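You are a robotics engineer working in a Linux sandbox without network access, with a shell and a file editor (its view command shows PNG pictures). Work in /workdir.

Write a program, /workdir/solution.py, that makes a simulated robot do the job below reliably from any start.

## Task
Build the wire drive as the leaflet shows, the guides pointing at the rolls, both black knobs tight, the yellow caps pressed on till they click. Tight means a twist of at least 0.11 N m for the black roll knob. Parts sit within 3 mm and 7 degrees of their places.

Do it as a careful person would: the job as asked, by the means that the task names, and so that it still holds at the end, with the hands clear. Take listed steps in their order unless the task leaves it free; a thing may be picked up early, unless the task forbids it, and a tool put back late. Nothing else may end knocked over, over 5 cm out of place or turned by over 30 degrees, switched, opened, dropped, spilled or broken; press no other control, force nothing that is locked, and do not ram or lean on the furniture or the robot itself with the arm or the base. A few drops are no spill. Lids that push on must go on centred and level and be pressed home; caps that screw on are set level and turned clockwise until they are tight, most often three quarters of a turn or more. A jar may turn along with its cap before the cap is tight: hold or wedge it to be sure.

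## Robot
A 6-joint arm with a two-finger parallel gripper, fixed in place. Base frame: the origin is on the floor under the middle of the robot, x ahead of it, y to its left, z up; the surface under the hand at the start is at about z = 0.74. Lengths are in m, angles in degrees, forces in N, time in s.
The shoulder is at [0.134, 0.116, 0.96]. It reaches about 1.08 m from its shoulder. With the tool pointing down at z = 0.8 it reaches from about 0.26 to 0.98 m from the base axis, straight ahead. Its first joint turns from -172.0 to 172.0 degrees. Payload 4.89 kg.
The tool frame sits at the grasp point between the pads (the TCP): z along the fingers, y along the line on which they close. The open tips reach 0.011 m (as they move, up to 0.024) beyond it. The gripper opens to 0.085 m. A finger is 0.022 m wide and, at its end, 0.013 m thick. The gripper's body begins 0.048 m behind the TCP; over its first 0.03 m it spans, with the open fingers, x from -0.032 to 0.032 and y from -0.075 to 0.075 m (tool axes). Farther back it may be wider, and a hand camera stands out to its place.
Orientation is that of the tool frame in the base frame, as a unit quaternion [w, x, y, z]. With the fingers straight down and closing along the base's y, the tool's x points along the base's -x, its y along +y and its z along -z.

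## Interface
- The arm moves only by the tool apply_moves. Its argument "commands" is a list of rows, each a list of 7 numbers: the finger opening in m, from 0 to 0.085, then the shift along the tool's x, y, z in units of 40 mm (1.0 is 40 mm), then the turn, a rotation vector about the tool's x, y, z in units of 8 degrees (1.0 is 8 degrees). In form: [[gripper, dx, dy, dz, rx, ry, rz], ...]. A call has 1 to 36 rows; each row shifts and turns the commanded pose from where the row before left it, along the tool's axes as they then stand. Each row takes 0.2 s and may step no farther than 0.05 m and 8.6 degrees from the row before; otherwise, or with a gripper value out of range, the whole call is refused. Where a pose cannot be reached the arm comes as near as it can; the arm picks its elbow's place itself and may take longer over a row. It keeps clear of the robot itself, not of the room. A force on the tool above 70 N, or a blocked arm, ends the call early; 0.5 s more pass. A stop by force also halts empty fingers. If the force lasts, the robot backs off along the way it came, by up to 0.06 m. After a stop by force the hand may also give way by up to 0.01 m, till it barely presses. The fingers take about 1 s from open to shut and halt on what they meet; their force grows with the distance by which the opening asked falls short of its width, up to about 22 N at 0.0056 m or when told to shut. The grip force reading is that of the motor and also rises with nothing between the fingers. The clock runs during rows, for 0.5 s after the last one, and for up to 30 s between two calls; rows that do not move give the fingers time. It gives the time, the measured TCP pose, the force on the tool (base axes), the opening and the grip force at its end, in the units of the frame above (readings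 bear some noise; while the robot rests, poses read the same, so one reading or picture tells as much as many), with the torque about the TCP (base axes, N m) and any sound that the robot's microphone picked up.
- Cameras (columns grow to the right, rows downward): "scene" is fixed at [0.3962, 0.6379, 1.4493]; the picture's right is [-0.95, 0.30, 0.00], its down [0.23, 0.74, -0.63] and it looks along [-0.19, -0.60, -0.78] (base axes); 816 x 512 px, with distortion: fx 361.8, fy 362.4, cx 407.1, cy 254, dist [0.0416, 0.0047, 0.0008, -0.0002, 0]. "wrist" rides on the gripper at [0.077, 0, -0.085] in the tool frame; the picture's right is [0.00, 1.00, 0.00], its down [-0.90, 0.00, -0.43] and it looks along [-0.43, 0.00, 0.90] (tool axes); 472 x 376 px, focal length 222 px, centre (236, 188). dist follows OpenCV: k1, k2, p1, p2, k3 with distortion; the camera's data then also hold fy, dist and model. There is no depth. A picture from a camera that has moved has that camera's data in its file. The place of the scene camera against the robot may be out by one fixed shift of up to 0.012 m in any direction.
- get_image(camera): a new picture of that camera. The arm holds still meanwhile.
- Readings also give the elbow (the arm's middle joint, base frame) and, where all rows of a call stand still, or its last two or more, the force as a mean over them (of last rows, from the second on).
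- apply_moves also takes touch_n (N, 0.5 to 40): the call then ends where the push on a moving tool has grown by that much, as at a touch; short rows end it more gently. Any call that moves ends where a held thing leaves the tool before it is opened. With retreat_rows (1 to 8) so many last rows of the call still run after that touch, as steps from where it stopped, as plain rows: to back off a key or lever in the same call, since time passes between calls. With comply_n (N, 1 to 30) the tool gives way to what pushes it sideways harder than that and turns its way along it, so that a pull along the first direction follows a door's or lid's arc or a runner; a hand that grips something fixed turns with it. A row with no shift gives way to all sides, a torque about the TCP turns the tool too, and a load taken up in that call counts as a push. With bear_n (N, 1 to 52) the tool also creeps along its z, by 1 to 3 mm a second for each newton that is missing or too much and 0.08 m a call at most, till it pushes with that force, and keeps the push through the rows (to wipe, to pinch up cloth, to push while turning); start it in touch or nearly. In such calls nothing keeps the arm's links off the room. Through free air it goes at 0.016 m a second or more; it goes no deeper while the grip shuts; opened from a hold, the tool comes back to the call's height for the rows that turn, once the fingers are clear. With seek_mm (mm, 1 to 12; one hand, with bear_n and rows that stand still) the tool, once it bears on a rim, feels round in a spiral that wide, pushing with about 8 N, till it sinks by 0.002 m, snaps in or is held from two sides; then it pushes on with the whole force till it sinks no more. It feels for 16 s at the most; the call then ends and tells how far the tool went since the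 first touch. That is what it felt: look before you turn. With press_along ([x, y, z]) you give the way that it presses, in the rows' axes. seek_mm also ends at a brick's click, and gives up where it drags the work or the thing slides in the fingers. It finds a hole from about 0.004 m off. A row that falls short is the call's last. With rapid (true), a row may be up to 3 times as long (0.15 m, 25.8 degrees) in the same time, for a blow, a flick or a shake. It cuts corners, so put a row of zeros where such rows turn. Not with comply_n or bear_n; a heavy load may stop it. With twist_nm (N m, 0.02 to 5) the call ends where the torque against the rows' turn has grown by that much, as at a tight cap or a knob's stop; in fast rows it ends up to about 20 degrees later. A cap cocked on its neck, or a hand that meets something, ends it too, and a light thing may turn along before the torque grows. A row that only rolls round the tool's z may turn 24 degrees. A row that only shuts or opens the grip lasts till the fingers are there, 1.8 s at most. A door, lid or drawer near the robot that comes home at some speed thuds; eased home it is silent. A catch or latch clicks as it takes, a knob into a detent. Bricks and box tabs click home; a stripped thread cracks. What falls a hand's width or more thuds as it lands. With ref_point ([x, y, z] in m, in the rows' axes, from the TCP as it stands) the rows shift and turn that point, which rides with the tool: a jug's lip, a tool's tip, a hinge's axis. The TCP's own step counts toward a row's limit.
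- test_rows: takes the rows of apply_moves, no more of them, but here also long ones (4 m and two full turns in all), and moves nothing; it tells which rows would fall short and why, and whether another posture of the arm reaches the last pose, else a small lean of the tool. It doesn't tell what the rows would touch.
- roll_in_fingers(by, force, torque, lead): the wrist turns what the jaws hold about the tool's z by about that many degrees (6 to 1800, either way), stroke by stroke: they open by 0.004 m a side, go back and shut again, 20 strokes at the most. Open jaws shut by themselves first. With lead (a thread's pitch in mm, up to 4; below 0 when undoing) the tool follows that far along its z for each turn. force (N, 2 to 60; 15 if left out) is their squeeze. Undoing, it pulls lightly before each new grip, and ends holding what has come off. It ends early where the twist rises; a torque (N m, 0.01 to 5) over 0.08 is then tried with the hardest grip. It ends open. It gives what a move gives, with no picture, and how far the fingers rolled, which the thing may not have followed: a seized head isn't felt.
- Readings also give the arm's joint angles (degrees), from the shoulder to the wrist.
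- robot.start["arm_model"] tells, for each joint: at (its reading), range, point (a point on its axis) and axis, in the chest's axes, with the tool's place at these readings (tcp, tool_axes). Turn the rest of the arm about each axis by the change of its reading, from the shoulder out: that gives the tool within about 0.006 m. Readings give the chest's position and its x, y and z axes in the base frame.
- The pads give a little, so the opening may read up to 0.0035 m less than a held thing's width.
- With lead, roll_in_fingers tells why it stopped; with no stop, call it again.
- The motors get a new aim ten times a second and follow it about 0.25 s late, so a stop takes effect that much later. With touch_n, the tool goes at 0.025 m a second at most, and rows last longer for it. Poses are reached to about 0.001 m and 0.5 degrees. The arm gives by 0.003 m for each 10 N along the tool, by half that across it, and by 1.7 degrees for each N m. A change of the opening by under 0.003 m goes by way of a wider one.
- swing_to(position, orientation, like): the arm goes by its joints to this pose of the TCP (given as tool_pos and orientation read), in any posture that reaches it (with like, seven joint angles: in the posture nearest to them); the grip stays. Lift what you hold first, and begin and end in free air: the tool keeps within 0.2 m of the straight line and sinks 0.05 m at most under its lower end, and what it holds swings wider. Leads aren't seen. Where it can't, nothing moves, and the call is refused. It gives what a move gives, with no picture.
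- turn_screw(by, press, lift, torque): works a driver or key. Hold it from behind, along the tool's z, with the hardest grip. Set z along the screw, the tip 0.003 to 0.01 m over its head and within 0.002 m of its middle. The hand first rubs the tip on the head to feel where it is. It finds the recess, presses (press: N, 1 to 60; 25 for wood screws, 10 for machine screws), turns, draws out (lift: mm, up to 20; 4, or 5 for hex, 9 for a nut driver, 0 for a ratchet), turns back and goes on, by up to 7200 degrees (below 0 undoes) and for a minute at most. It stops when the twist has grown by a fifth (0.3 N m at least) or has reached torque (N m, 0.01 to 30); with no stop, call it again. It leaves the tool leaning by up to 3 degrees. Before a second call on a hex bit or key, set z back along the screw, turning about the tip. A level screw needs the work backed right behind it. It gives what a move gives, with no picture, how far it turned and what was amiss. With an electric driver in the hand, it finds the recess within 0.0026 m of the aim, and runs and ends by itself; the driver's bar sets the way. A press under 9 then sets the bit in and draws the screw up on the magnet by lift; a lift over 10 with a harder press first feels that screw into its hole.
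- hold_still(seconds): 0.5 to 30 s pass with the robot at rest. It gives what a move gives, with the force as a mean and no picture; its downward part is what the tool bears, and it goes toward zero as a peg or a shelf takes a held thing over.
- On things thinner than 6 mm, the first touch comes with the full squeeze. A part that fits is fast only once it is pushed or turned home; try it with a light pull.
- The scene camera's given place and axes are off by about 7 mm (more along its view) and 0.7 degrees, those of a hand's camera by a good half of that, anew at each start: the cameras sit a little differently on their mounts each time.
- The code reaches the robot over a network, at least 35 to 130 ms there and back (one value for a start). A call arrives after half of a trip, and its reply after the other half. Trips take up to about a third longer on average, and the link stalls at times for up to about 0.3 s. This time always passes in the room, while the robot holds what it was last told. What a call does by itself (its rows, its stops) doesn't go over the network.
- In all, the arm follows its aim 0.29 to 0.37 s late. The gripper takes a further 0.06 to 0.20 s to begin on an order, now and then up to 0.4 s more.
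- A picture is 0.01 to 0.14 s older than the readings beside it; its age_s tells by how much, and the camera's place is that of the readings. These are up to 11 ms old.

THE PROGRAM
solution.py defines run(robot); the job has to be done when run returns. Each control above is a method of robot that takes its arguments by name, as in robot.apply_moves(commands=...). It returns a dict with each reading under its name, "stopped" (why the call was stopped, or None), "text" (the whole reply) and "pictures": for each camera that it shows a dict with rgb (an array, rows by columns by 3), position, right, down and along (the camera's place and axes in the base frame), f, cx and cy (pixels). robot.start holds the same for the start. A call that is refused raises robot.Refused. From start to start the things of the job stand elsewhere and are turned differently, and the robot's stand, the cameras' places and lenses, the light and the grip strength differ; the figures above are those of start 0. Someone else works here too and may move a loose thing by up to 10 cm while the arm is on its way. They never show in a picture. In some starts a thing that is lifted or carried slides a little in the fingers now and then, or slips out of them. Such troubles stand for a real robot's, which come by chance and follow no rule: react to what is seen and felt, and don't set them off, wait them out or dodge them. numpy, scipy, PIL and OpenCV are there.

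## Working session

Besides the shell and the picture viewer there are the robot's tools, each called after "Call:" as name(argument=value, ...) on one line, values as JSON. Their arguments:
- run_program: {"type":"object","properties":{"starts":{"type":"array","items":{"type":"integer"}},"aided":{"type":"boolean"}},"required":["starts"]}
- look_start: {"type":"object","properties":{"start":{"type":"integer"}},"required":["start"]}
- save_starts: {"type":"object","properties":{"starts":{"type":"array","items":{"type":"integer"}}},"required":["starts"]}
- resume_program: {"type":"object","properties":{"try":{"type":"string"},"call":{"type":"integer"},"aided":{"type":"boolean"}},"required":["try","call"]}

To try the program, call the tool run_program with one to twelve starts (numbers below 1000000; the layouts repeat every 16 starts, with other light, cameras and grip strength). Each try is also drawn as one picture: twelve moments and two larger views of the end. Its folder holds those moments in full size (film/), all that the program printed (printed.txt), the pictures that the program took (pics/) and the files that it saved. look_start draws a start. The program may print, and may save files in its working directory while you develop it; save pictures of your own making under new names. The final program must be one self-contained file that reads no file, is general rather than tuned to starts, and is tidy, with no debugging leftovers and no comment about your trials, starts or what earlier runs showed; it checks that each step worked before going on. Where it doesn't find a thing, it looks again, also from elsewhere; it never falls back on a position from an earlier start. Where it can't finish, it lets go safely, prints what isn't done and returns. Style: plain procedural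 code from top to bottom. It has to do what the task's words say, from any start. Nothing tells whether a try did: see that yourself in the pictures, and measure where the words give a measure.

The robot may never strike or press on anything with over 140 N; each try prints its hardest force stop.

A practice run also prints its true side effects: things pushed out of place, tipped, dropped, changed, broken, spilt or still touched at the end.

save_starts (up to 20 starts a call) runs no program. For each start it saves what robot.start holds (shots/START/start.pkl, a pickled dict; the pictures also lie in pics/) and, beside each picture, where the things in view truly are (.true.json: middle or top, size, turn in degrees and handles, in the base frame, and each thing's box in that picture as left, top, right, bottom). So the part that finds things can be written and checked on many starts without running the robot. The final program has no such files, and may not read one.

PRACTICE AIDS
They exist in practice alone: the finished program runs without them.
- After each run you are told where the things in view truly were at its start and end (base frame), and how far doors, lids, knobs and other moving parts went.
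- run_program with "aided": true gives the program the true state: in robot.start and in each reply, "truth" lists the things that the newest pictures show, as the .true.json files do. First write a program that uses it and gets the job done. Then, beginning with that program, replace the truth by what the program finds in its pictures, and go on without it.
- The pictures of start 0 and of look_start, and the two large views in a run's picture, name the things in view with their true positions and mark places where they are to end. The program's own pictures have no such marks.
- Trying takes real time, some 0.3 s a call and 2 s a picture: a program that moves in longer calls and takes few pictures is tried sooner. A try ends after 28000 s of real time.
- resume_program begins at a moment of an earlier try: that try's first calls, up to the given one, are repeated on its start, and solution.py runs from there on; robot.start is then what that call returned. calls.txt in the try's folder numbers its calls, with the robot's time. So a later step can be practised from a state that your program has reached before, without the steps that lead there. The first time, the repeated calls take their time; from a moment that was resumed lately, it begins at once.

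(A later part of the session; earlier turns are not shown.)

```bash
cd /workdir && cat src/00_head.py src/10_shapes.py src/20_arm.py
```

```text
"""Builds the four-roll wire drive in the order of its leaflet.

The wrist camera finds the drive and is calibrated on it. Each part is then found on the bench, gripped, measured
in the fingers, felt into its seat and checked. Shapes are given in mm, all else is in m, radians and N.
The drive's frame lies on its plate, midway between the roll studs: x to the torch, y away from the robot, z up.
"""
from functools import cache
from itertools import product
from types import SimpleNamespace

import cv2
import numpy as np
from numpy.linalg import inv, norm
from scipy.spatial import ConvexHull
from scipy.spatial.transform import Rotation

DEG = np.pi / 180
UP = np.array([0.0, 0.0, 1.0])


# ---------------------------------------------------------------- poses

def pose(rotation, position):
    frame = np.eye(4)
    frame[:3, :3], frame[:3, 3] = rotation, position
    return frame


def nudge(x=0.0, y=0.0, z=0.0, rx=0.0, ry=0.0, rz=0.0):
    """A shift and a rotation vector as a pose."""
    return pose(cv2.Rodrigues(np.array([rx, ry, rz], float))[0], [x, y, z])


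def carry(frame, points):
    return np.asarray(points) @ frame[:3, :3].T + frame[:3, 3]


def apart(a, b):
    """The distance between two poses, seen from above."""
    return norm(a[:2, 3] - b[:2, 3])


def wrap(angle):
    return (angle + np.pi) % (2 * np.pi) - np.pi


def yaw_of(frame):
    return np.arctan2(frame[1, 0], frame[0, 0])


def tool_pose(position, heading, tilt=0.0):
    """Fingers down, leaning by tilt toward the heading and closing across it; the camera rides behind them."""
    return nudge(*position, rz=heading) @ nudge(ry=np.pi - tilt)


def heading_of(tool):
    return np.arctan2(-tool[0, 1], tool[1, 1])


def tilt_of(tool):
    return np.arctan2(-tool[2, 0], -tool[2, 2])


# ---------------------------------------------------------------- shapes, each made of convex solids

def prism(outline, z0, z1):
    return np.array([[x, y, z] for z in (z0, z1) for x, y in outline], float)


def box(x0, x1, y0, y1, z0, z1):
    return prism([(x0, y0), (x1, y0), (x1, y1), (x0, y1)], z0, z1)


def post(x, y, *rings):
    """An upright solid of revolution through rings of (height, radius)."""
    turns = np.arange(32) * np.pi / 16
    return np.array([[x + r * np.cos(a), y + r * np.sin(a), z] for z, r in rings for a in turns])


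def bore(x, y, z, radius):
    """The mouth of a hole, as a thin disc."""
    return post(x, y, (z - 0.3, radius), (z + 0.02, radius))


def rod(*rings):
    """A solid of revolution about x."""
    return post(0, 0, *rings)[:, [2, 0, 1]]


def cradle(start, end, floor, top):
    """A U-shaped rest along x."""
    wall = prism([(10.3, 0), (5.4, 0), (5.4, top - 3), (7, top), (10.3, top)], start, end)[:, [2, 0, 1]]
    return [box(start, end, -10.2, 10.2, 0, floor), wall, wall * [1, -1, 1]]


def make_shape(*pieces):
    """Edges and face planes of pieces of (material, corners)."""
    ends, normals, planes = [], [], []
    solids = [corners / 1000 for _, corners in pieces]
    for solid in solids:
        hull = ConvexHull(solid)
        for a, (face, neighbours) in enumerate(zip(hull.simplices, hull.neighbors)):
            for k, b in enumerate(neighbours):
                if a < b and hull.equations[a, :3] @ hull.equations[b, :3] < 0.9999:
                    ends.append(solid[np.delete(face, k)])
                    normals.append(hull.equations[[a, b], :3])
        planes.append(np.unique(hull.equations.round(6), axis=0))
    normals = np.array(normals)
    corners = np.vstack(solids)
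    return SimpleNamespace(materials=[material for material, _ in pieces], solids=solids, planes=planes,
                           corners=corners, splits=np.cumsum([len(solid) for solid in solids])[:-1],
                           middle=(corners.min(0) + corners.max(0)) / 2, middles=[solid.mean(0) for solid in solids],
                           ends=np.array(ends), normals=normals, sharp=(normals[:, 0] * normals[:, 1]).sum(1) < 0.8)


def drive_shape():
    middle = [box(-110.4, 110.4, -47.8, 115, -7, 0), post(0, -21.2, (0, 3.85), (20.3, 3.85), (21.3, 2.9)),
              box(-11.2, 11.2, 26.1, 28.8, 0, 6.6), box(-5.2, 5.2, 8.2, 10.9, 0, 6.6)]
    half = [box(4.4, 89.5, 48.3, 75.3, 0, 9.7), box(8.5, 11.2, 15.4, 26.1, 0, 6.6),
            post(32, 0, (0, 4.8), (21.9, 4.8)), post(32, 0, (21.9, 2.7), (29.6, 2.7), (30.3, 2)),
            post(16, 64.2, (9.7, 3.9), (33.9, 3.9), (34.8, 3))]
    half += [solid + [0, 18.5, 0] for solid in cradle(76.2, 95.9, 10.5, 18.5)]
    half += [solid[:, [1, 0, 2]] + [70, 0, 0] for solid in cradle(84.7, 107.5, 12.6, 21.2)]
    return make_shape(*[("steel", solid) for solid in middle + half + [solid * [-1, 1, 1] for solid in half]])


def guide_shape(material):
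    return make_shape((material, rod((-28, 6.8), (-12.4, 6.8))), (material, rod((-12.4, 4.6), (8.4, 4.6))),
                      (material, rod((8.4, 6.8), (17, 6.8), (28, 1.9))))


def arm_shape(material, side):
    tab = [(7.9, -12.9), (30.1, -12.9), (21, -36.6), (11.2, -36.6), (7.9, -30)]
    pieces = [(material, post(0, 0, (0, 9.7), (15.5, 9.7))), ("steel", post(16, -29.7, (0.4, 14.2), (12, 14.2))),
              (material, box(7.9, 71.6, -12.9, 1.6, 0, 15.5)), (material, prism(tab, 13, 15.5)),
              ("hole", bore(0, 0, 15.5, 4.3)), ("steel", post(16, -29.7, (15.5, 4.3), (18, 4.3)))]
    return make_shape(*[(name, solid * [side, 1, 1]) for name, solid in pieces])


DRIVE = drive_shape()
DRIVE_HEIGHT = 0.072  # of its plate over the bench
STAND = make_shape(("blue", box(-76, 76, -61, 114, -72, -62)), ("steel", box(-54, 54, -42, 100, -62, -7)),
                   ("black", rod((-149, 26.5), (-54, 26.5)) + [0, 18, -38]))
SHAPES = {
    "block": make_shape(("brass", box(-8, 8, -6.9, 6.9, 0, 29)), ("black", post(0, 0, (29, 3.8), (31.8, 3.8)))),
    "pinion": make_shape(("brass", post(0, 0, (0, 14), (10, 14))), ("brass", post(0, 0, (10, 8), (20.4, 8))),
                         ("hole", bore(0, 0, 20.4, 4.4))),
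    "gear": make_shape(("black", post(0, 0, (0, 24.8), (9, 24.8))), ("black", post(0, 0, (9, 9), (21, 9))),
                       ("steel", bore(0, 0, 21, 8.95)), ("hole", bore(0, 0, 21.02, 5.3))),
    "roll": make_shape(("steel", post(0, 0, (0, 18.3), (11.5, 18.3))), ("hole", bore(0, 0, 11.5, 9.5))),
    "blue guide": guide_shape("blue"),
    "brass guide": guide_shape("brass"),
    "knob": make_shape(("black", post(0, 0, (0, 11.7), (8, 11.7))), ("black", post(0, 0, (8, 12.4), (17.3, 12.4)))),
    "red arm": arm_shape("red", -1),
    "green arm": arm_shape("green", 1),
    "tensioner": make_shape(("orange", rod((-28, 7.3), (-13.5, 7.3))), ("steel", rod((-13.5, 5), (10.8, 5))),
                            ("steel", rod((10.8, 7), (19.2, 7))), ("steel", rod((19.2, 3.3), (27.5, 3.3)))),
    "cap": make_shape(("yellow", post(0, 0, (0, 8), (11.5, 8)))),
    "dog hole": make_shape(("black", post(0, 0, (0, 9.5), (0.3, 9.5)))),
}


def tip_depth(opening):
    """How far the fingertips reach beyond the TCP; their links swing them outward as they shut."""
    return np.sqrt(0.0575 ** 2 - (opening / 2 - 0.0057) ** 2) - 0.033


def hand_solids(opening):
    """The pads, links and palm of the gripper in the tool's frame."""
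    y, z = 500 * opening, 1000 * tip_depth(opening)
    sides = [(11, [(y, z), (y + 8, z), (y + 8, z - 38), (y, z - 38)]),
             (14, [(y + 6, z - 17), (y + 13, z - 17), (y + 33, z - 48), (y + 30, z - 58), (y + 1, z - 46)]),
             (20, [(y + 1, z - 40), (y + 14, z - 40), (y + 14, z - 52), (20, -80), (6, -75)]),
             (14, [(y + 33, z - 48), (y + 18, z - 52), (45, -90), (70, -90), (66, -62)])]
    finger = [prism(outline, -width, width)[:, [2, 0, 1]] for width, outline in sides]
    palm = [box(-21, 21, -22, 22, -80, -62), box(-38, 38, -42, 42, -100, -76)]
    return [solid / 1000 for solid in finger + [solid * [1, -1, 1] for solid in finger] + palm]


# ---------------------------------------------------------------- moving the arm

OPEN = 0.085
SHOULDER = np.array([0.06, 0.0, 0.96])
ROLL_LIMIT = 172 * DEG


def swivel(point):
    """The first joint's angle with the wrist over this point."""
    x, y, _ = point - SHOULDER
    return np.arctan2(y, x) - np.arcsin(0.134 / max(np.hypot(x, y), 0.2))


def reachable(tool, spare=0.012):
    """Whether the arm is long enough, with some to spare, and the wrist can roll that far."""
    wrist = tool[:3, 3] - 0.242 * tool[:3, 2]
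    angle = swivel(wrist)
    side = np.array([-np.sin(angle), np.cos(angle), 0])
    link = np.cross(side, tool[:3, 2])
    link /= norm(link)
    stretch = norm(wrist + 0.1 * link - 0.134 * side - SHOULDER)
    return 0.22 < stretch < 0.817 - spare and link @ tool[:3, 0] > np.cos(ROLL_LIMIT + 0.2 * DEG)


def take_reading(job, reply):
    w, x, y, z = reply["orientation"]
    job.reply = reply
    job.at = pose(Rotation.from_quat([x, y, z, w]).as_matrix(), reply["tool_pos"] + job.bias)
    return reply


def send(job, poses, rest=0, **options):
    """Moves through poses that lie a row apart, then rests for some rows. Returns why it stopped, if it did."""
    rows = []
    for target in poses:
        step = inv(job.aim) @ target
        turn = Rotation.from_matrix(step[:3, :3]).as_rotvec()
        rows.append([job.grip, *(step[:3, 3] / 0.04).tolist(), *(turn / (8 * DEG)).tolist()])
        job.aim = target
    rows += [[job.grip, 0, 0, 0, 0, 0, 0]] * rest
    for first in range(0, len(rows), 36):
        if take_reading(job, job.robot.apply_moves(commands=rows[first:first + 36], **options))["stopped"]:
            break
    if job.reply["stopped"] or "bear_n" in options or norm(job.at[:3, 3] - job.aim[:3, 3]) > 0.012:
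        job.aim = job.at
    return job.reply["stopped"]


def path(start, end, step=0.045):
    """Poses along a straight line; the heading turns the way that the wrist's range allows."""
    a, b = start[:3, 3], end[:3, 3]
    roll_a, roll_b = wrap(heading_of(start) - swivel(a)), wrap(heading_of(end) - swivel(b))
    tilt_a, tilt_b = tilt_of(start), tilt_of(end)
    turn = abs(roll_b - roll_a + swivel(b) - swivel(a)) + abs(tilt_b - tilt_a)
    count = int(max(norm(b - a) / step, turn / (7 * DEG))) + 1
    while True:
        poses = [start]
        for s in np.arange(1, count + 1) / count:
            point = a + s * (b - a)
            heading = swivel(point) + roll_a + s * (roll_b - roll_a)
            poses.append(tool_pose(point, heading, tilt_a + s * (tilt_b - tilt_a)))
        if all(np.trace(p[:3, :3].T @ q[:3, :3]) > 1 + 2 * np.cos(8.3 * DEG) for p, q in zip(poses, poses[1:])):
            return poses[1:]
        count += 1


def move(job, *targets, step=0.045, rest=0, **options):
    poses = [job.aim]
    for target in targets:
        poses += path(poses[-1], target, step)
    return send(job, poses[1:], rest, **options)


def settle(job, target, within=0.0006, tries=4):
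    """Moves to a pose in free air and trims what the readings show to be amiss."""
    for _ in range(tries):
        if move(job, target, rest=2):
            return
        miss = inv(target) @ job.at
        turn = Rotation.from_matrix(miss[:3, :3]).as_rotvec()
        job.aim = target @ nudge(*miss[:3, 3] * 0.7, *turn * 0.5)
        if norm(job.at[:2, 3] - target[:2, 3]) < within and norm(turn) < 0.5 * DEG:
            return


def raised(tool, height):
    """The pose at no less than this height."""
    return nudge(z=max(height - tool[2, 3], 0)) @ tool


def drawn_in(tool):
    """The pose, moved toward the robot till it is within reach."""
    inward = (SHOULDER - tool[:3, 3]) * [1, 1, 0]
    for distance in np.arange(0, 0.3, 0.005):
        nearer = nudge(*inward * distance / norm(inward)) @ tool
        if reachable(nearer, 0.004):
            return nearer
    return tool


def travel(job, target, rest=2):
    """Goes up, across above everything on the bench, and down."""
    height = job.bench + 0.155
    corners = [drawn_in(raised(job.aim, height)), drawn_in(raised(target, height)), target]
    poses = [job.aim]
    for corner in corners:
        if norm(corner - poses[-1]) > 1e-4:
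            poses += [drawn_in(p) for p in path(poses[-1], corner, 0.04)]
    stopped = send(job, poses[1:], rest)
    if stopped:
        raise RuntimeError("the arm was stopped on its way: " + stopped)


def set_grip(job, opening):
    job.grip = float(np.clip(opening, 0, OPEN))
    send(job, [], rest=3)
```

```bash
cd /workdir && cat src/30_see.py src/40_drive.py
```

```text
# ---------------------------------------------------------------- pictures and shapes in them

MOUNT = nudge(0.077, 0, -0.085, ry=-25.45 * DEG) @ nudge(rz=np.pi / 2)


def camera_pose(shot):
    axes = np.column_stack([shot["right"], shot["down"], shot["along"]])
    return pose(Rotation.from_matrix(axes).as_matrix(), shot["position"])


def project(picture, frame, points):
    """The pixels of points whose frame is given in the camera's."""
    seen = carry(frame, points)
    flat = seen[:, :2] / np.maximum(seen[:, 2:], 0.005)
    return flat * (1 + picture.bulge * (flat ** 2).sum(1, keepdims=True)) * picture.focal + picture.centre


def paint(canvas, pixels, value):
    outline = cv2.convexHull(np.clip(pixels * 16, -1e6, 1e6).round().astype(np.int32))
    cv2.fillConvexPoly(canvas, outline, value, shift=4)


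def make_picture(shot):
    rgb = np.asarray(shot["rgb"], np.float32)
    return SimpleNamespace(rgb=rgb, given=camera_pose(shot), focal=shot["f"], bulge=shot.get("dist", [0])[0],
                           centre=np.array([shot["cx"], shot["cy"]]) - 0.5, covered=np.zeros(rgb.shape[:2], bool))


def wrist_picture(job, shot, opening):
    """A picture with the pose of the tool that took it and the pixels that the hand covers."""
    picture = make_picture(shot)
    picture.tool = picture.given @ inv(MOUNT)
    picture.camera = picture.given @ job.mount
    covered = np.zeros(picture.covered.shape, np.uint8)
    for solid in hand_solids(opening):
        paint(covered, project(picture, inv(MOUNT @ job.mount), solid), 1)
    margin = 5 if job.calibrated else 21
    picture.covered = cv2.dilate(covered, np.ones((margin, margin), np.uint8)) > 0
    return picture


def snap(job):
    """Takes a wrist picture. The camera's pose is the finer reading, so the tool's readings are tied to it."""
    picture = wrist_picture(job, job.robot.get_image(camera="wrist")["pictures"]["wrist"], job.reply["opening"])
    change = picture.tool[:3, 3] - job.at[:3, 3]
    job.bias = job.bias + change
    job.at, job.aim = nudge(*change) @ job.at, nudge(*change) @ job.aim
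    return picture


def view_pose(job, target, heading, distance, slant=0.0, tilt=0.0):
    """The tool's pose with the camera at this distance from the target, looking at it slant off the vertical."""
    ray = [np.sin(slant) * np.cos(heading), np.sin(slant) * np.sin(heading), -np.cos(slant)]
    tool = tool_pose(target - distance * np.array(ray), heading, tilt) @ nudge(*-MOUNT[:3, 3])
    return raised(tool, job.bench + 0.145)


def look_at(job, target, heading, distance, slant=0.0, tilt=0.0):
    """Takes a picture of the target, from farther inward and more aslant if the wanted pose is out of reach."""
    outward = np.arctan2(target[1], target[0] - SHOULDER[0])
    views = [view_pose(job, target, heading, distance, slant, tilt)]
    views += [view_pose(job, target, outward, distance, a * DEG, max(a - 10, 0) * DEG) for a in range(10, 55, 5)]
    travel(job, next((view for view in views if reachable(view)), drawn_in(views[-1])))
    return snap(job)


def in_view(picture, pixels, margin=4):
    rows, columns = picture.covered.shape
    inside = ((pixels >= margin) & (pixels < [columns - 1 - margin, rows - 1 - margin])).all(1)
    x, y = pixels[inside].round().astype(int).T
    inside[inside] = ~picture.covered[y, x]
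    return inside


def behind(shape, points, eye):
    """Which points the shape hides from the eye."""
    hidden = np.zeros(len(points), bool)
    rays = eye - points
    for planes in shape.planes:
        gap = points @ planes[:, :3].T + planes[:, 3] + 5e-5
        rate = rays @ planes[:, :3].T
        crossing = -gap / np.where(np.abs(rate) < 1e-12, 1e-12, rate)
        hidden |= np.where(rate >= 0, crossing, 1).min(1) > np.maximum(np.where(rate < 0, crossing, 0).max(1), 0)
    return hidden


def outline(picture, shape, frame):
    """Points on the shape's visible edges, with their pixels and the edges' normals in the picture."""
    eye = inv(frame)[:3, 3]
    facing = np.einsum("ijk,ik->ij", shape.normals, eye - shape.ends[:, 0]) > 0
    ends = shape.ends[(facing[:, 0] != facing[:, 1]) | (shape.sharp & facing[:, 0])]
    lengths = norm(ends[:, 1] - ends[:, 0], axis=1)
    marks = np.cumsum(lengths)
    spots = np.arange(0, marks[-1], max(marks[-1] / 1500, norm(eye) / picture.focal))
    edge = np.searchsorted(marks, spots)
    along = (ends[edge, 1] - ends[edge, 0]) / lengths[edge, None]
    points = ends[edge, 0] + along * (marks[edge] - spots)[:, None]
    pixels = project(picture, frame, points)
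    tangents = (project(picture, frame, points + 1e-5 * along) - pixels) * norm(eye) / picture.focal / 1e-5
    keep = in_view(picture, pixels) & (norm(tangents, axis=1) > 0.3)
    keep[keep] = ~behind(shape, points[keep], eye)
    normals = tangents[keep, ::-1] * [1, -1]
    return points[keep], pixels[keep], normals / norm(normals, axis=1, keepdims=True)


def sample(image, pixels):
    return cv2.remap(image, pixels.astype(np.float32), None, cv2.INTER_CUBIC, borderMode=cv2.BORDER_REPLICATE)


def best_shift(picture, pixels, normals, reach):
    """The shift in the picture that lays an outline on the most contrast."""
    steps = np.arange(-reach, reach + 1)
    shifts = np.stack(np.meshgrid(steps, steps), -1).reshape(-1, 2)
    few = slice(None, None, len(pixels) // 400 + 1)
    spots, across = pixels[few, None] + shifts, 0.8 * normals[few, None]
    contrast = norm(sample(picture.rgb, spots + across) - sample(picture.rgb, spots - across), axis=2)
    return shifts[(contrast / (contrast + 30)).mean(0).argmax()]


def nearest_edges(picture, pixels, normals, spread):
    """For each pixel, the offset along its normal to the likeliest edge, and how clear that edge is (0 to 1)."""
    steps = np.arange(-np.ceil(2.5 * spread) - 1, np.ceil(2.5 * spread) + 1.1, 0.5)
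    lines = pixels[:, None] + steps[:, None] * normals[:, None]
    aside = 0.8 * normals[:, None, ::-1] * [1, -1]
    profile = (sample(picture.rgb, lines - aside) + sample(picture.rgb, lines) + sample(picture.rgb, lines + aside)) / 3
    slope = norm(profile[:, 2:] - profile[:, :-2], axis=2)
    left, middle, right = slope[:, :-2], slope[:, 1:-1], slope[:, 2:]
    peaks = (middle > left) & (middle >= right) & (middle > 4)
    offsets = steps[2:-2] + 0.25 * peaks * (left - right) / np.minimum(left - 2 * middle + right, -1e-6)
    clarity = peaks * middle / (middle + 25)
    best = np.arange(len(pixels)), (clarity * np.exp(-0.3 * (offsets / spread) ** 2)).argmax(1)
    return offsets[best], clarity[best]


def fit_edges(shape, pictures, frame_in, spreads, reach=0, first=None):
    """Finds the numbers x, each about as small as its spread, for which frame_in(picture, x) lays the shape's
    edges on those of the pictures. Returns them and the support, the share of the outline that is found."""
    spreads = np.array(spreads, float)
    x = np.zeros(len(spreads)) if first is None else np.array(first, float)
    support = 0.0
    for spread in (2, 1.5, 1, 0.7, 0.6, 0.5):
        slopes, gaps, clarities = [], [], []
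        for picture in pictures:
            points, pixels, normals = outline(picture, shape, frame_in(picture, x))
            if len(points) < 10:
                continue
            shift = best_shift(picture, pixels, normals, reach) if reach else np.zeros(2)
            offsets, clarity = nearest_edges(picture, pixels + shift, normals, spread)
            moved = [project(picture, frame_in(picture, x + 1e-6 * unit), points) for unit in np.eye(len(x))]
            slopes.append(((np.array(moved) - pixels) * normals).sum(2).T * spreads / 1e-6)
            gaps.append(offsets + normals @ shift)
            clarities.append(clarity)
        if not slopes:
            return x, 0.0
        slopes, gaps, clarity = np.vstack(slopes), np.concatenate(gaps), np.concatenate(clarities)
        misses = np.zeros(len(gaps)) if reach else gaps
        for _ in range(6):
            weighted = slopes.T * clarity / (1 + 1.7 * (misses / spread) ** 2) ** 2
            change = np.linalg.solve(weighted @ slopes + np.eye(len(x)), weighted @ gaps - x / spreads)
            misses = gaps - slopes @ change
        x, reach = x + change * spreads, 0
        support = np.mean(clarity * (np.abs(misses) < 0.7))
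    return x, support


# ---------------------------------------------------------------- finding the drive

PLATE_MIDDLE = np.array([0, 0.0336, 0])


def plate_guesses(picture, height, middle, span, cell):
    """Poses of the drive where the picture shows a grey rectangle of its plate's size amid wood, best first."""
    steps = np.arange(-span, span, cell)
    grid = np.stack(np.meshgrid(middle[0] + steps, middle[1] + steps, [height]), -1)[:, :, 0]
    frame = inv(picture.given)
    pixels = project(picture, frame, grid.reshape(-1, 3))
    seen = (in_view(picture, pixels, 1) & (carry(frame, grid.reshape(-1, 3))[:, 2] > 0.05)).reshape(grid.shape[:2])
    rgb = np.maximum(sample(picture.rgb, np.clip(pixels, -9, 9999).reshape(*grid.shape[:2], 2)), 0) + 8
    warmth = np.clip(np.log(rgb[..., 0] / rgb[..., 2]), -0.1, 0.45)
    layers = np.dstack([seen, seen * warmth, seen * warmth ** 2, seen * np.log(rgb[..., 1])]).astype(np.float32)
    x, y = np.meshgrid(*2 * [np.arange(-round(0.17 / cell), round(0.17 / cell) + 1) * cell])
    scores, yaws = [], np.arange(0, 180, 4) * DEG
    for yaw in yaws:
        outside = np.maximum(np.abs(x * np.cos(yaw) + y * np.sin(yaw)) - 0.110,
                             np.abs(y * np.cos(yaw) - x * np.sin(yaw)) - 0.081)
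        means = []
        for zone in (outside < 0, (outside < 0) & (outside > -0.015), (outside > 0) & (outside < 0.015)):
            sums = cv2.filter2D(layers, -1, np.float32(zone / zone.sum()), borderType=cv2.BORDER_CONSTANT)
            means.append(np.moveaxis(sums / np.maximum(sums[..., :1], 0.6), 2, 0))
        plate, rim, around = means
        unevenness = np.sqrt(np.maximum(plate[2] - plate[1] ** 2, 0))
        odd_brightness = np.maximum(np.abs(plate[3] - around[3] + 0.25) - 0.35, 0)
        score = around[1] - rim[1] - unevenness - odd_brightness
        scores.append(np.where(np.minimum(plate[0], around[0]) > 0.999, score, -1))
    scores = np.array(scores) - (np.abs(norm(grid[..., :2], axis=2) - 0.68) > 0.33)
    guesses = []
    while len(guesses) < 3 and scores.max() > 0.03:
        k, row, column = np.unravel_index(scores.argmax(), scores.shape)
        centre = grid[row, column]
        yaw = yaws[k] + np.pi * (centre[1] * np.cos(yaws[k]) < centre[0] * np.sin(yaws[k]))
        guesses.append(nudge(*centre, rz=yaw) @ nudge(*-PLATE_MIDDLE))
        scores[:, norm(grid - centre, axis=2) < 0.15] = -1
    return guesses


def measure_drive(job, guess):
    """Fits the drive's pose and the camera's mounting together, to views from several sides."""
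    centre = carry(guess, PLATE_MIDDLE)
    picture = look_at(job, centre, yaw_of(guess) + np.pi / 2, 0.3, 8 * DEG)
    guesses = plate_guesses(picture, centre[2], centre, 0.3, 0.003)
    if not guesses:
        return False
    drive, pictures, x = guesses[0], [picture], None

    def frame_in(picture, x):
        return inv(picture.given @ nudge(*x[4:])) @ drive @ nudge(*x[:3], rz=x[3])

    spreads = [0.01, 0.01, 0.005, 0.05, 0.003, 0.003, 0.006, 0.008, 0.008, 0.008]
    x, support = fit_edges(DRIVE, pictures, frame_in, spreads, reach=8)
    x, support = fit_edges(DRIVE, pictures, frame_in, spreads, first=x)
    if support < 0.25:
        return False
    for turn, distance, slant, tilt in [(0, 0.18, 38, 24), (90, 0.18, 15, 0), (90, 0.18, 38, 24), (0, 0.17, -4, -22),
                                        (-90, 0.18, 15, 0), (-90, 0.18, 38, 24)]:
        heading = yaw_of(drive) + (90 + turn) * DEG
        pictures.append(look_at(job, carry(drive, [0, 0.025, 0]), heading, distance, slant * DEG, tilt * DEG))
        x, support = fit_edges(DRIVE, pictures, frame_in, spreads, reach=9, first=x)
    x, support = fit_edges(DRIVE, pictures, frame_in, spreads, first=x)
    if support < 0.25:
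        return False
    job.drive, job.mount, job.calibrated = drive @ nudge(*x[:3], rz=x[3]), nudge(*x[4:]), True
    job.bench = job.drive[2, 3] - DRIVE_HEIGHT
    return True


def find_drive(job):
    """Tries what the scene camera suggests, then searches round the robot with the wrist camera."""
    height = job.bench + DRIVE_HEIGHT
    scene = make_picture(job.robot.start["pictures"]["scene"])
    if any(measure_drive(job, guess) for guess in plate_guesses(scene, height, [0, 0], 1.15, 0.006)):
        return
    first = np.arctan2(*job.robot.start["tool_pos"][1::-1])
    for turn in (0, 35, -35, 70, -70, 105, -105):
        azimuth = np.clip(first + turn * DEG, -130 * DEG, 140 * DEG)
        centre = np.array([0.68 * np.cos(azimuth), 0.68 * np.sin(azimuth), height])
        picture = look_at(job, centre, azimuth, 0.42, 15 * DEG)
        if any(measure_drive(job, guess) for guess in plate_guesses(picture, height, centre, 0.6, 0.005)):
            return
    raise RuntimeError("the drive was not found")


def start_job(robot):
    job = SimpleNamespace(robot=robot, bias=np.zeros(3), grip=OPEN, mount=np.eye(4), calibrated=False, bench=0.74)
    take_reading(job, robot.start)
    job.aim = job.at
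    return job
```

```bash
cd /workdir && cat src/50_parts.py src/60_plan.py
```

```text
# ---------------------------------------------------------------- finding the parts

# Each material's shades: their share, then the means and spreads of their three tones, all in hundredths.
SHADES = {
    "wood": [(88, -2, 0, 0, 10, 2, 3), (3, 15, -4, 3, 15, 3, 4), (9, -30, 1, -1, 20, 3, 4)],
    "steel": [(10, -50, 2, -1, 18, 5, 6), (20, -21, -5, 8, 18, 4, 4), (50, 24, -9, 14, 22, 4, 5), (20, 50, 0, 1, 20, 3, 4)],
    "black": [(24, -114, 0, 2, 45, 5, 8), (76, -78, -8, 14, 32, 4, 5)],
    "brass": [(28, -91, 20, -62, 25, 6, 18), (31, -58, 11, -43, 20, 5, 13), (21, -17, 4, -35, 22, 4, 12),
              (20, 16, -4, -15, 22, 5, 13)],
    "blue": [(100, -32, -45, 60, 28, 12, 14)],
    "red": [(23, -94, 76, -2, 28, 20, 8), (77, -28, 62, 9, 16, 18, 5)],
    "green": [(49, -60, -76, -33, 35, 17, 8), (51, -18, -56, -20, 14, 12, 6)],
    "orange": [(32, -44, 45, -47, 30, 8, 13), (68, -12, 29, -29, 17, 11, 11)],
    "yellow": [(28, -55, 8, -76, 22, 4, 19), (39, 0, -1, -43, 16, 4, 17), (33, 1, 3, -69, 14, 3, 13)],
}
# The ways that each part can lie: the turn (degrees about x and y) from upright, and the range of yaws that differ.
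RESTS = {
    "block": [(0, 0, 180), (0, 90, 360), (90, 0, 360)],
    "pinion": [(0, 0, 1), (0, 180, 1), (0, 90, 360), (0, 120, 360)],
    "gear": [(0, 0, 1), (0, 180, 1), (0, 90, 360), (0, 142, 360)],
    "roll": [(0, 0, 1), (0, 90, 180)],
    "knob": [(0, 0, 1), (0, 90, 180)],
    "cap": [(0, 0, 1), (0, 90, 180)],
    "red arm": [(0, 0, 360), (180, 0, 360), (-90, 0, 360)],
    "green arm": [(0, 0, 360), (180, 0, 360), (-90, 0, 360)],
    "blue guide": [(0, 0, 360)], "brass guide": [(0, 0, 360)], "tensioner": [(0, 0, 360)],
    "dog hole": [(0, 0, 1)],
}
BORDER = 120


def tones_of(picture):
    """Each pixel's brightness, redness and blueness against those of the wood round about.
    A channel that is burnt out is given the value that it would have on wood."""
    to_tones = np.float32([[1 / 3, 1, 0], [1 / 3, -1, -1], [1 / 3, 0, 1]])
    rgb = cv2.GaussianBlur(picture.rgb, (0, 0), 0.6)
    logs, burnt = np.log(rgb + 10), rgb > 247
    tones = logs @ to_tones
    wood = (np.abs(tones - [5.0, 0.14, -0.21]) < [0.7, 0.1, 0.14]).all(2) & ~picture.covered & ~burnt.any(2)
    usual = np.median(np.vstack([tones[wood][::7], [5.0, 0.14, -0.21]]), axis=0).astype(np.float32)
    tint = np.float32([usual[1], 0, usual[2]])
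    tones = np.where(burnt, (logs - tint).max(2, keepdims=True) + tint, logs) @ to_tones
    for leeway in ([0.7, 0.07, 0.1], [0.4, 0.05, 0.07]):
        wood = (np.abs(tones - usual) < leeway).all(2) & ~picture.covered
        sums = np.dstack([tones * wood[..., None], wood]).astype(np.float32)
        overall = sums.mean((0, 1)) + np.float32([5.0, 0.14, -0.21, 1]) / 1000
        sums = cv2.blur(cv2.blur(sums, (61, 61)), (61, 61)) + 0.01 * overall
        usual = sums[..., :3] / sums[..., 3:]
    return tones - usual


def edge_field(image, faint):
    """Each pixel's edge as a complex number: the strength (0 to 1) at twice the angle of its normal."""
    slope = (cv2.Sobel(image, cv2.CV_32F, 1, 0) + 1j * cv2.Sobel(image, cv2.CV_32F, 0, 1)).reshape(*image.shape[:2], -1)
    return (slope ** 2).sum(2) / ((np.abs(slope) ** 2).sum(2) + faint ** 2)


def evidence_in(picture):
    """Padded maps of how much more (up to 1) or less (down to -1) each pixel looks like a material than like wood,
    of the edges, and of what is seen."""
    tones, likelihoods = 100 * tones_of(picture), {}
    for material, shades in SHADES.items():
        likelihoods[material] = sum(
            shade[0] / shade[4:].prod() * (1 + (tones - shade[1:4]) ** 2 @ shade[4:] ** -2 / 12) ** -7.5
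            for shade in np.float32(shades))
    floor = 0.05 * sum(likelihoods.values()) + 1e-8
    wood = likelihoods.pop("wood") + floor
    maps = {material: np.log((likelihood + floor) / wood) / 3 for material, likelihood in likelihoods.items()}
    maps["any"] = np.max(list(maps.values()), axis=0)
    maps["steel"] = np.maximum(maps["steel"], -0.35)  # it mirrors the wood
    edges = edge_field(cv2.GaussianBlur(picture.rgb, (0, 0), 0.6), 90)
    maps.update(across=edges.real, aslant=edges.imag, seen=1)
    return {key: np.pad(np.float32(value * ~picture.covered), BORDER) for key, value in maps.items()}


def cover(picture, things):
    """Marks the pixels that these things take up."""
    covered = np.zeros(picture.covered.shape, np.uint8)
    for thing in things:
        for solid in thing.shape.solids:
            paint(covered, project(picture, inv(picture.camera) @ thing.frame, solid), 1)
    picture.covered = picture.covered | (cv2.dilate(covered, np.ones((5, 5), np.uint8)) > 0)


def at_height(picture, pixels, height):
    """The points at this height that pixels show."""
    flat = (pixels - picture.centre) / picture.focal
    rays = flat @ picture.camera[:3, :2].T + picture.camera[:3, 2]
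    return picture.camera[:3, 3] + rays * (height - picture.camera[2, 3]) / np.minimum(rays[..., 2:], -0.05)


def disc(radius):
    return cv2.getStructuringElement(cv2.MORPH_ELLIPSE, (2 * radius + 1, 2 * radius + 1))


def stencil(picture, shape, frame):
    """A small map of which material shows where, counted from 1, and the place of its corner in the padded maps."""
    pixels = project(picture, inv(picture.camera) @ frame, shape.corners) + BORDER
    corner = np.floor(pixels.min(0)).astype(int) - 5
    labels = np.zeros(np.minimum(np.ceil(pixels.max(0)).astype(int) - corner + 6, 400)[::-1], np.uint8)
    pieces = np.split(pixels - corner, shape.splits)
    toward = picture.camera[:3, 3] - frame[:3, 3]
    for k in np.argsort(carry(frame, shape.middles) @ (toward / norm(toward) + 2 * UP)):
        paint(labels, pieces[k], shape.materials.index(shape.materials[k]) + 1)
    return labels, corner


def match(picture, evidence, name, frame, reach):
    """Shifts a part over the bench by up to reach pixels, to where its colours and edges fit best, and rates it."""
    shape = SHAPES[name]
    part = SimpleNamespace(name=name, shape=shape, frame=frame, score=-np.inf, seen=0, fill=0, clutter=1)
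    labels, corner = stencil(picture, shape, frame)
    (x0, y0), (x1, y1) = corner - reach, corner + labels.shape[::-1] + reach
    if min(x0, y0) < 0 or y1 > evidence["seen"].shape[0] or x1 > evidence["seen"].shape[1]:
        return part
    middle = carry(inv(picture.camera), middle_of(part))
    edges = edge_field(labels, 0.1) * 0.0018 * picture.focal / middle[2]
    wanted = {material: labels == shape.materials.index(material) + 1 for material in shape.materials if material != "hole"}
    wanted.update(across=edges.real, aslant=edges.imag)
    scores = cv2.matchTemplate(np.dstack([evidence[key][y0:y1, x0:x1] for key in wanted]),
                               np.dstack(list(wanted.values())).astype(np.float32), cv2.TM_CCORR)
    _, part.score, _, (x, y) = cv2.minMaxLoc(scores)
    window = np.s_[y0 + y:y0 + y + labels.shape[0], x0 + x:x0 + x + labels.shape[1]]
    inside, seen = np.uint8(labels > 0), evidence["seen"][window]
    rim = cv2.dilate(inside, disc(5)) - cv2.dilate(inside, disc(2))
    part.seen = (seen * inside).sum() / inside.sum()
    part.fill = part.score / ((seen * (inside + np.abs(edges))).sum() + 1)
    part.clutter = (rim * (evidence["any"][window] > 0.4)).sum() / ((seen * rim).sum() + 1)
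    pixel = project(picture, np.eye(4), middle[None])[0] + [x - reach, y - reach]
    part.frame = nudge(*at_height(picture, pixel, middle_of(part)[2]) - middle_of(part)) @ frame
    return part


def middle_of(part):
    return carry(part.frame, part.shape.middle)


def lying(name, rest, yaw, point):
    """The frame of a part that lies in this way with its middle over a point."""
    frame = nudge(rz=yaw) @ nudge(rx=rest[0] * DEG, ry=rest[1] * DEG)
    corners = carry(frame, SHAPES[name].corners)
    return nudge(*point - [*(corners.max(0) + corners.min(0))[:2] / 2, corners[:, 2].min()]) @ frame


def sharpen(picture, part):
    """Refines a resting part's place by its edges."""
    first = part.frame

    def frame_for(x):
        return nudge(*first[:3, 3] + [x[0], x[1], 0], rz=x[2]) @ pose(first[:3, :3], 0)

    x, part.support = fit_edges(part.shape, [picture], lambda _, x: inv(picture.camera) @ frame_for(x),
                                [0.002, 0.002, 0.1])
    part.frame = frame_for(x)


def best_lying(picture, evidence, name, rest, point, reach):
    """The best match of a part that lies in this way near the point, over all yaws."""
    def trial(yaw):
        return match(picture, evidence, name, lying(name, rest, yaw * DEG, point), reach), yaw

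    trials = sorted(map(trial, range(0, rest[2], 20)), key=lambda each: -each[0].score)
    if len(trials) > 1:
        trials += [trial(yaw + change) for _, yaw in trials[:2] for change in (-7, 7)]
    part = max(trials, key=lambda each: each[0].score)[0]
    part.upright = rest[:2] == (0, 0)
    return part


def identify(picture, evidence, blob, bench):
    """The part that best explains a blob of pixels: upright if that fits well, or else lying in any way."""
    rows, columns = np.nonzero(blob)
    middle = at_height(picture, np.array([columns.min() + columns.max(), rows.min() + rows.max()]) / 2, bench + 0.009)
    scale = picture.focal / carry(inv(picture.camera), middle)[2]
    within = {key: value[rows + BORDER, columns + BORDER] for key, value in evidence.items()}
    found = []
    for upright in (True, False):
        for name, rests in RESTS.items():
            size, likeness = np.ptp(SHAPES[name].corners, axis=0) * scale, within[SHAPES[name].materials[0]]
            share = ((likeness > 0.4) & (likeness > within["any"] - 0.25)).sum() / size[:2].prod()
            if (0.06 < share or name == "roll") and 0.25 < len(rows) / size[:2].prod() < 9:
                reach = int(np.clip((max(np.ptp(rows), np.ptp(columns)) - 0.9 * size.max()) / 2, 0.005 * scale, 40)) + 2
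                found += [best_lying(picture, evidence, name, rest, middle * [1, 1, 0] + bench * UP, reach)
                          for rest in (rests[:1] if upright else rests[1:])]
        best = max(found, key=lambda part: part.score * (1 if part.upright else 0.92), default=None)
        if best is None or best.fill > 0.7 and best.clutter < 0.05 or not 0.6 < best.seen:
            break
    return best


def find_parts(job, picture, near=None, radius=np.inf):
    """The parts that the picture shows on the bench, or on so much of it."""
    cover(picture, fixtures(job))
    evidence, inner = evidence_in(picture), np.s_[BORDER:-BORDER, BORDER:-BORDER]
    foreign = (evidence["any"] > 0.4) | (np.hypot(evidence["across"], evidence["aslant"]) > 0.5)
    foreign = cv2.morphologyEx(np.uint8(foreign), cv2.MORPH_CLOSE, disc(3))[inner]
    pixels = np.moveaxis(np.indices(foreign.shape)[::-1], 0, -1)
    points = at_height(picture, pixels, job.bench + 0.009)
    grain = carry(inv(picture.camera), points)[..., 2] / picture.focal
    u, v, _ = np.moveaxis(carry(inv(job.drive), points), -1, 0)
    thickness = cv2.distanceTransform(foreign, cv2.DIST_L2, 3) * grain
    foreign[cv2.distanceTransform(np.uint8(thickness < 0.036), cv2.DIST_L2, 3) * grain < 0.042] = 0
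    untried = (np.abs(u) < 0.68) & (-0.22 < v) & (v < 0.38) & (grain < 0.0023)
    if near is not None:
        untried &= norm(points - near, axis=2) < radius
    parts = []
    while (seeds := thickness * foreign * untried).max() > 0.0052:
        seed = np.unravel_index(seeds.argmax(), seeds.shape)
        span = norm(points - points[seed], axis=2)
        blobs = cv2.connectedComponents(foreign * (span < 0.075))[1]
        part = identify(picture, evidence, blobs == blobs[seed], job.bench)
        if part and part.fill > 0.2 and part.clutter < 0.35:
            sharpen(picture, part)
            part.grain = grain[seed]
            parts.append(part)
            taken = np.zeros_like(foreign)
            for solid in part.shape.solids:
                paint(taken, project(picture, inv(picture.camera) @ part.frame, solid), 1)
            foreign[cv2.dilate(taken, disc(4)) > 0] = 0
            untried &= span > 0.008
        else:
            untried &= (span > 0.04) | (blobs != blobs[seed])
    return parts


# ---------------------------------------------------------------- choosing a grip

ANY_WAY = tuple(range(0, 360, 10))
# The fingertips' place on the part (mm), the part's width there, and the tool's headings against the part's x.
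# The first grip of each part is the one to fit it with; the others only serve to fetch it to a better place.
GRIPS = {
    "block": [((0, 0, 12), 13.8, (0, 180)), ((0, 0, 12), 16, (90, 270))],
    "pinion": [((0, 0, 11.5), 16, ANY_WAY), ((0, 0, 2), 28, ANY_WAY)],
    "gear": [((0, 0, 10.5), 18, ANY_WAY), ((0, 0, 2), 48, ANY_WAY)],
    "roll": [((0, 0, 2), 37, ANY_WAY)],
    "blue guide": [((-25, 0, -5), 14, (180,)), ((0, 0, -5), 14, (0, 180)), ((-22, 0, -5), 14, (0, 180)),
                   ((15, 0, -5), 14, (0, 180)), ((0, 0, -5), 56, (90, 270))],
    "knob": [((0, 0, 9.5), 25, ANY_WAY), ((0, 0, 4), 25, ANY_WAY)],
    "green arm": [((43, -5.65, 2.5), 14.5, (0,)), ((43, -5.65, 2.5), 14.5, (180,)), ((62, -5.65, 2.5), 14.5, (0, 180)),
                  ((16, -21, 2.5), 46, (0, 180)), ((16, -31, 2.5), 28.4, (90, 270))],
    "cap": [((0, 0, 3), 16, ANY_WAY)],
}
GRIPS["brass guide"] = GRIPS["tensioner"] = GRIPS["blue guide"]
GRIPS["red arm"] = [((-x, y, z), width, tuple(180 - turn for turn in turns))
                    for (x, y, z), width, turns in GRIPS["green arm"]]


def lattice(x, y, z):
    return np.stack(np.meshgrid(x, y, z), -1).reshape(-1, 3)


@cache
def hand_points(width, opening):
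    """Points that fill the room taken by the hand while it shuts from the opening to the width."""
    tip, sides = tip_depth(width), []
    for back in np.arange(0, 0.073, 0.004):
        wide = np.interp(back, [0.017, 0.02, 0.048, 0.072], [0.011, 0.014, 0.014, 0.02])
        thick = np.interp(back, [0.017, 0.048], [0.013, 0.034])
        sides.append(lattice(np.linspace(-wide, wide, 6), np.linspace(width / 2, opening / 2 + thick, 6), tip - back))
    sides.append(lattice(np.linspace(-0.032, 0.032, 7), np.linspace(0, opening / 2 + 0.034, 7), [-0.048, -0.063]))
    sides.append(lattice(np.linspace(-0.06, 0.042, 9), np.linspace(0, 0.06, 6), [-0.078, -0.1, -0.13, -0.16]))
    sides.append(lattice(np.linspace(0.055, 0.097, 5), [0, 0.008, 0.016], [-0.076, -0.1, -0.12]))
    points = np.vstack(sides)
    return np.vstack([points, points * [1, -1, 1]])


def gap(points, things, enough=0.03):
    """The least distance of the points from things with a shape and a frame; below 0 where they sink in."""
    for thing in things:
        local = carry(inv(thing.frame), points)
        low, high = thing.shape.corners.min(0), thing.shape.corners.max(0)
        local = local[((local > low - enough) & (local < high + enough)).all(1)]
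        for planes in thing.shape.planes if len(local) else []:
            enough = min(enough, (local @ planes[:, :3].T + planes[:, 3]).max(1).min())
    return enough


def fixtures(job):
    return [SimpleNamespace(shape=shape, frame=job.drive) for shape in (DRIVE, STAND)] + job.fitted


def grip_pose(frame, tips, width, turn, tilt):
    """The tool's pose for a grip. A leaning finger reaches as deep with its corner as an upright one."""
    heading, lean = yaw_of(frame) + turn, abs(tilt)
    ahead = np.sign(tilt) * 0.011 * (np.cos(lean) - 1 + lean / (45 * DEG))
    point = carry(frame, tips) + [ahead * np.cos(heading), ahead * np.sin(heading), 0.011 * np.sin(lean)]
    return tool_pose(point, heading, tilt) @ nudge(z=-tip_depth(width))


def rate_grip(job, part, tool, width, margin):
    """How much room the hand has in this grip; None if it has none or the arm can't get there."""
    if not (reachable(tool) and reachable(tool @ nudge(z=-0.05), 0.004)):
        return None
    points = carry(tool, hand_points(width, width + 2 * margin))
    if points[:, 2].min() < job.bench + 0.001:
        return None
    others = [other for other in job.loose if other is not part and apart(other.frame, tool) < 0.2]
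    room = gap(points, others + fixtures(job), 0.012)
    if room < 0.002 or gap(carry(tool, hand_points(width + 0.004, width + 2 * margin)), [part], 0.001) < 0:
        return None
    backward = carry(inv(job.drive), points)
    return room + margin - 0.3 * max((backward[:, 1] - 0.5 * (points[:, 2] - job.bench)).max() - 0.3, 0)


def choose_grip(job, part):
    """The best grip to fit the part with or, failing that, to fetch it with."""
    for tilts in ([0], [-10, 10, -20, 20], [-30, 30, -40, -50]):
        options = []
        for rank, (tips, width, turns) in enumerate(GRIPS[part.name]):
            skews = [0] if len(turns) > 4 else [0, -5, 5, -10, 10]
            for turn, skew, tilt, margin in product(turns, skews, tilts, (0.007, 0.0035)):
                tool = grip_pose(part.frame, np.array(tips) / 1000, width / 1000, (turn + skew) * DEG, tilt * DEG)
                room = rate_grip(job, part, tool, width / 1000, margin)
                if room is not None:
                    final = rank == 0 and tilt == 0
                    effort = abs(wrap(heading_of(tool) - heading_of(job.aim))) + 0.4 * abs(skew) + 0.2 * abs(tilt)
                    options.append(SimpleNamespace(tool=tool, width=width / 1000, opening=width / 1000 + 2 * margin,
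                                                   final=final, merit=final + room - 0.001 * (effort + rank)))
        if options:
            return max(options, key=lambda option: option.merit)
    return None
```

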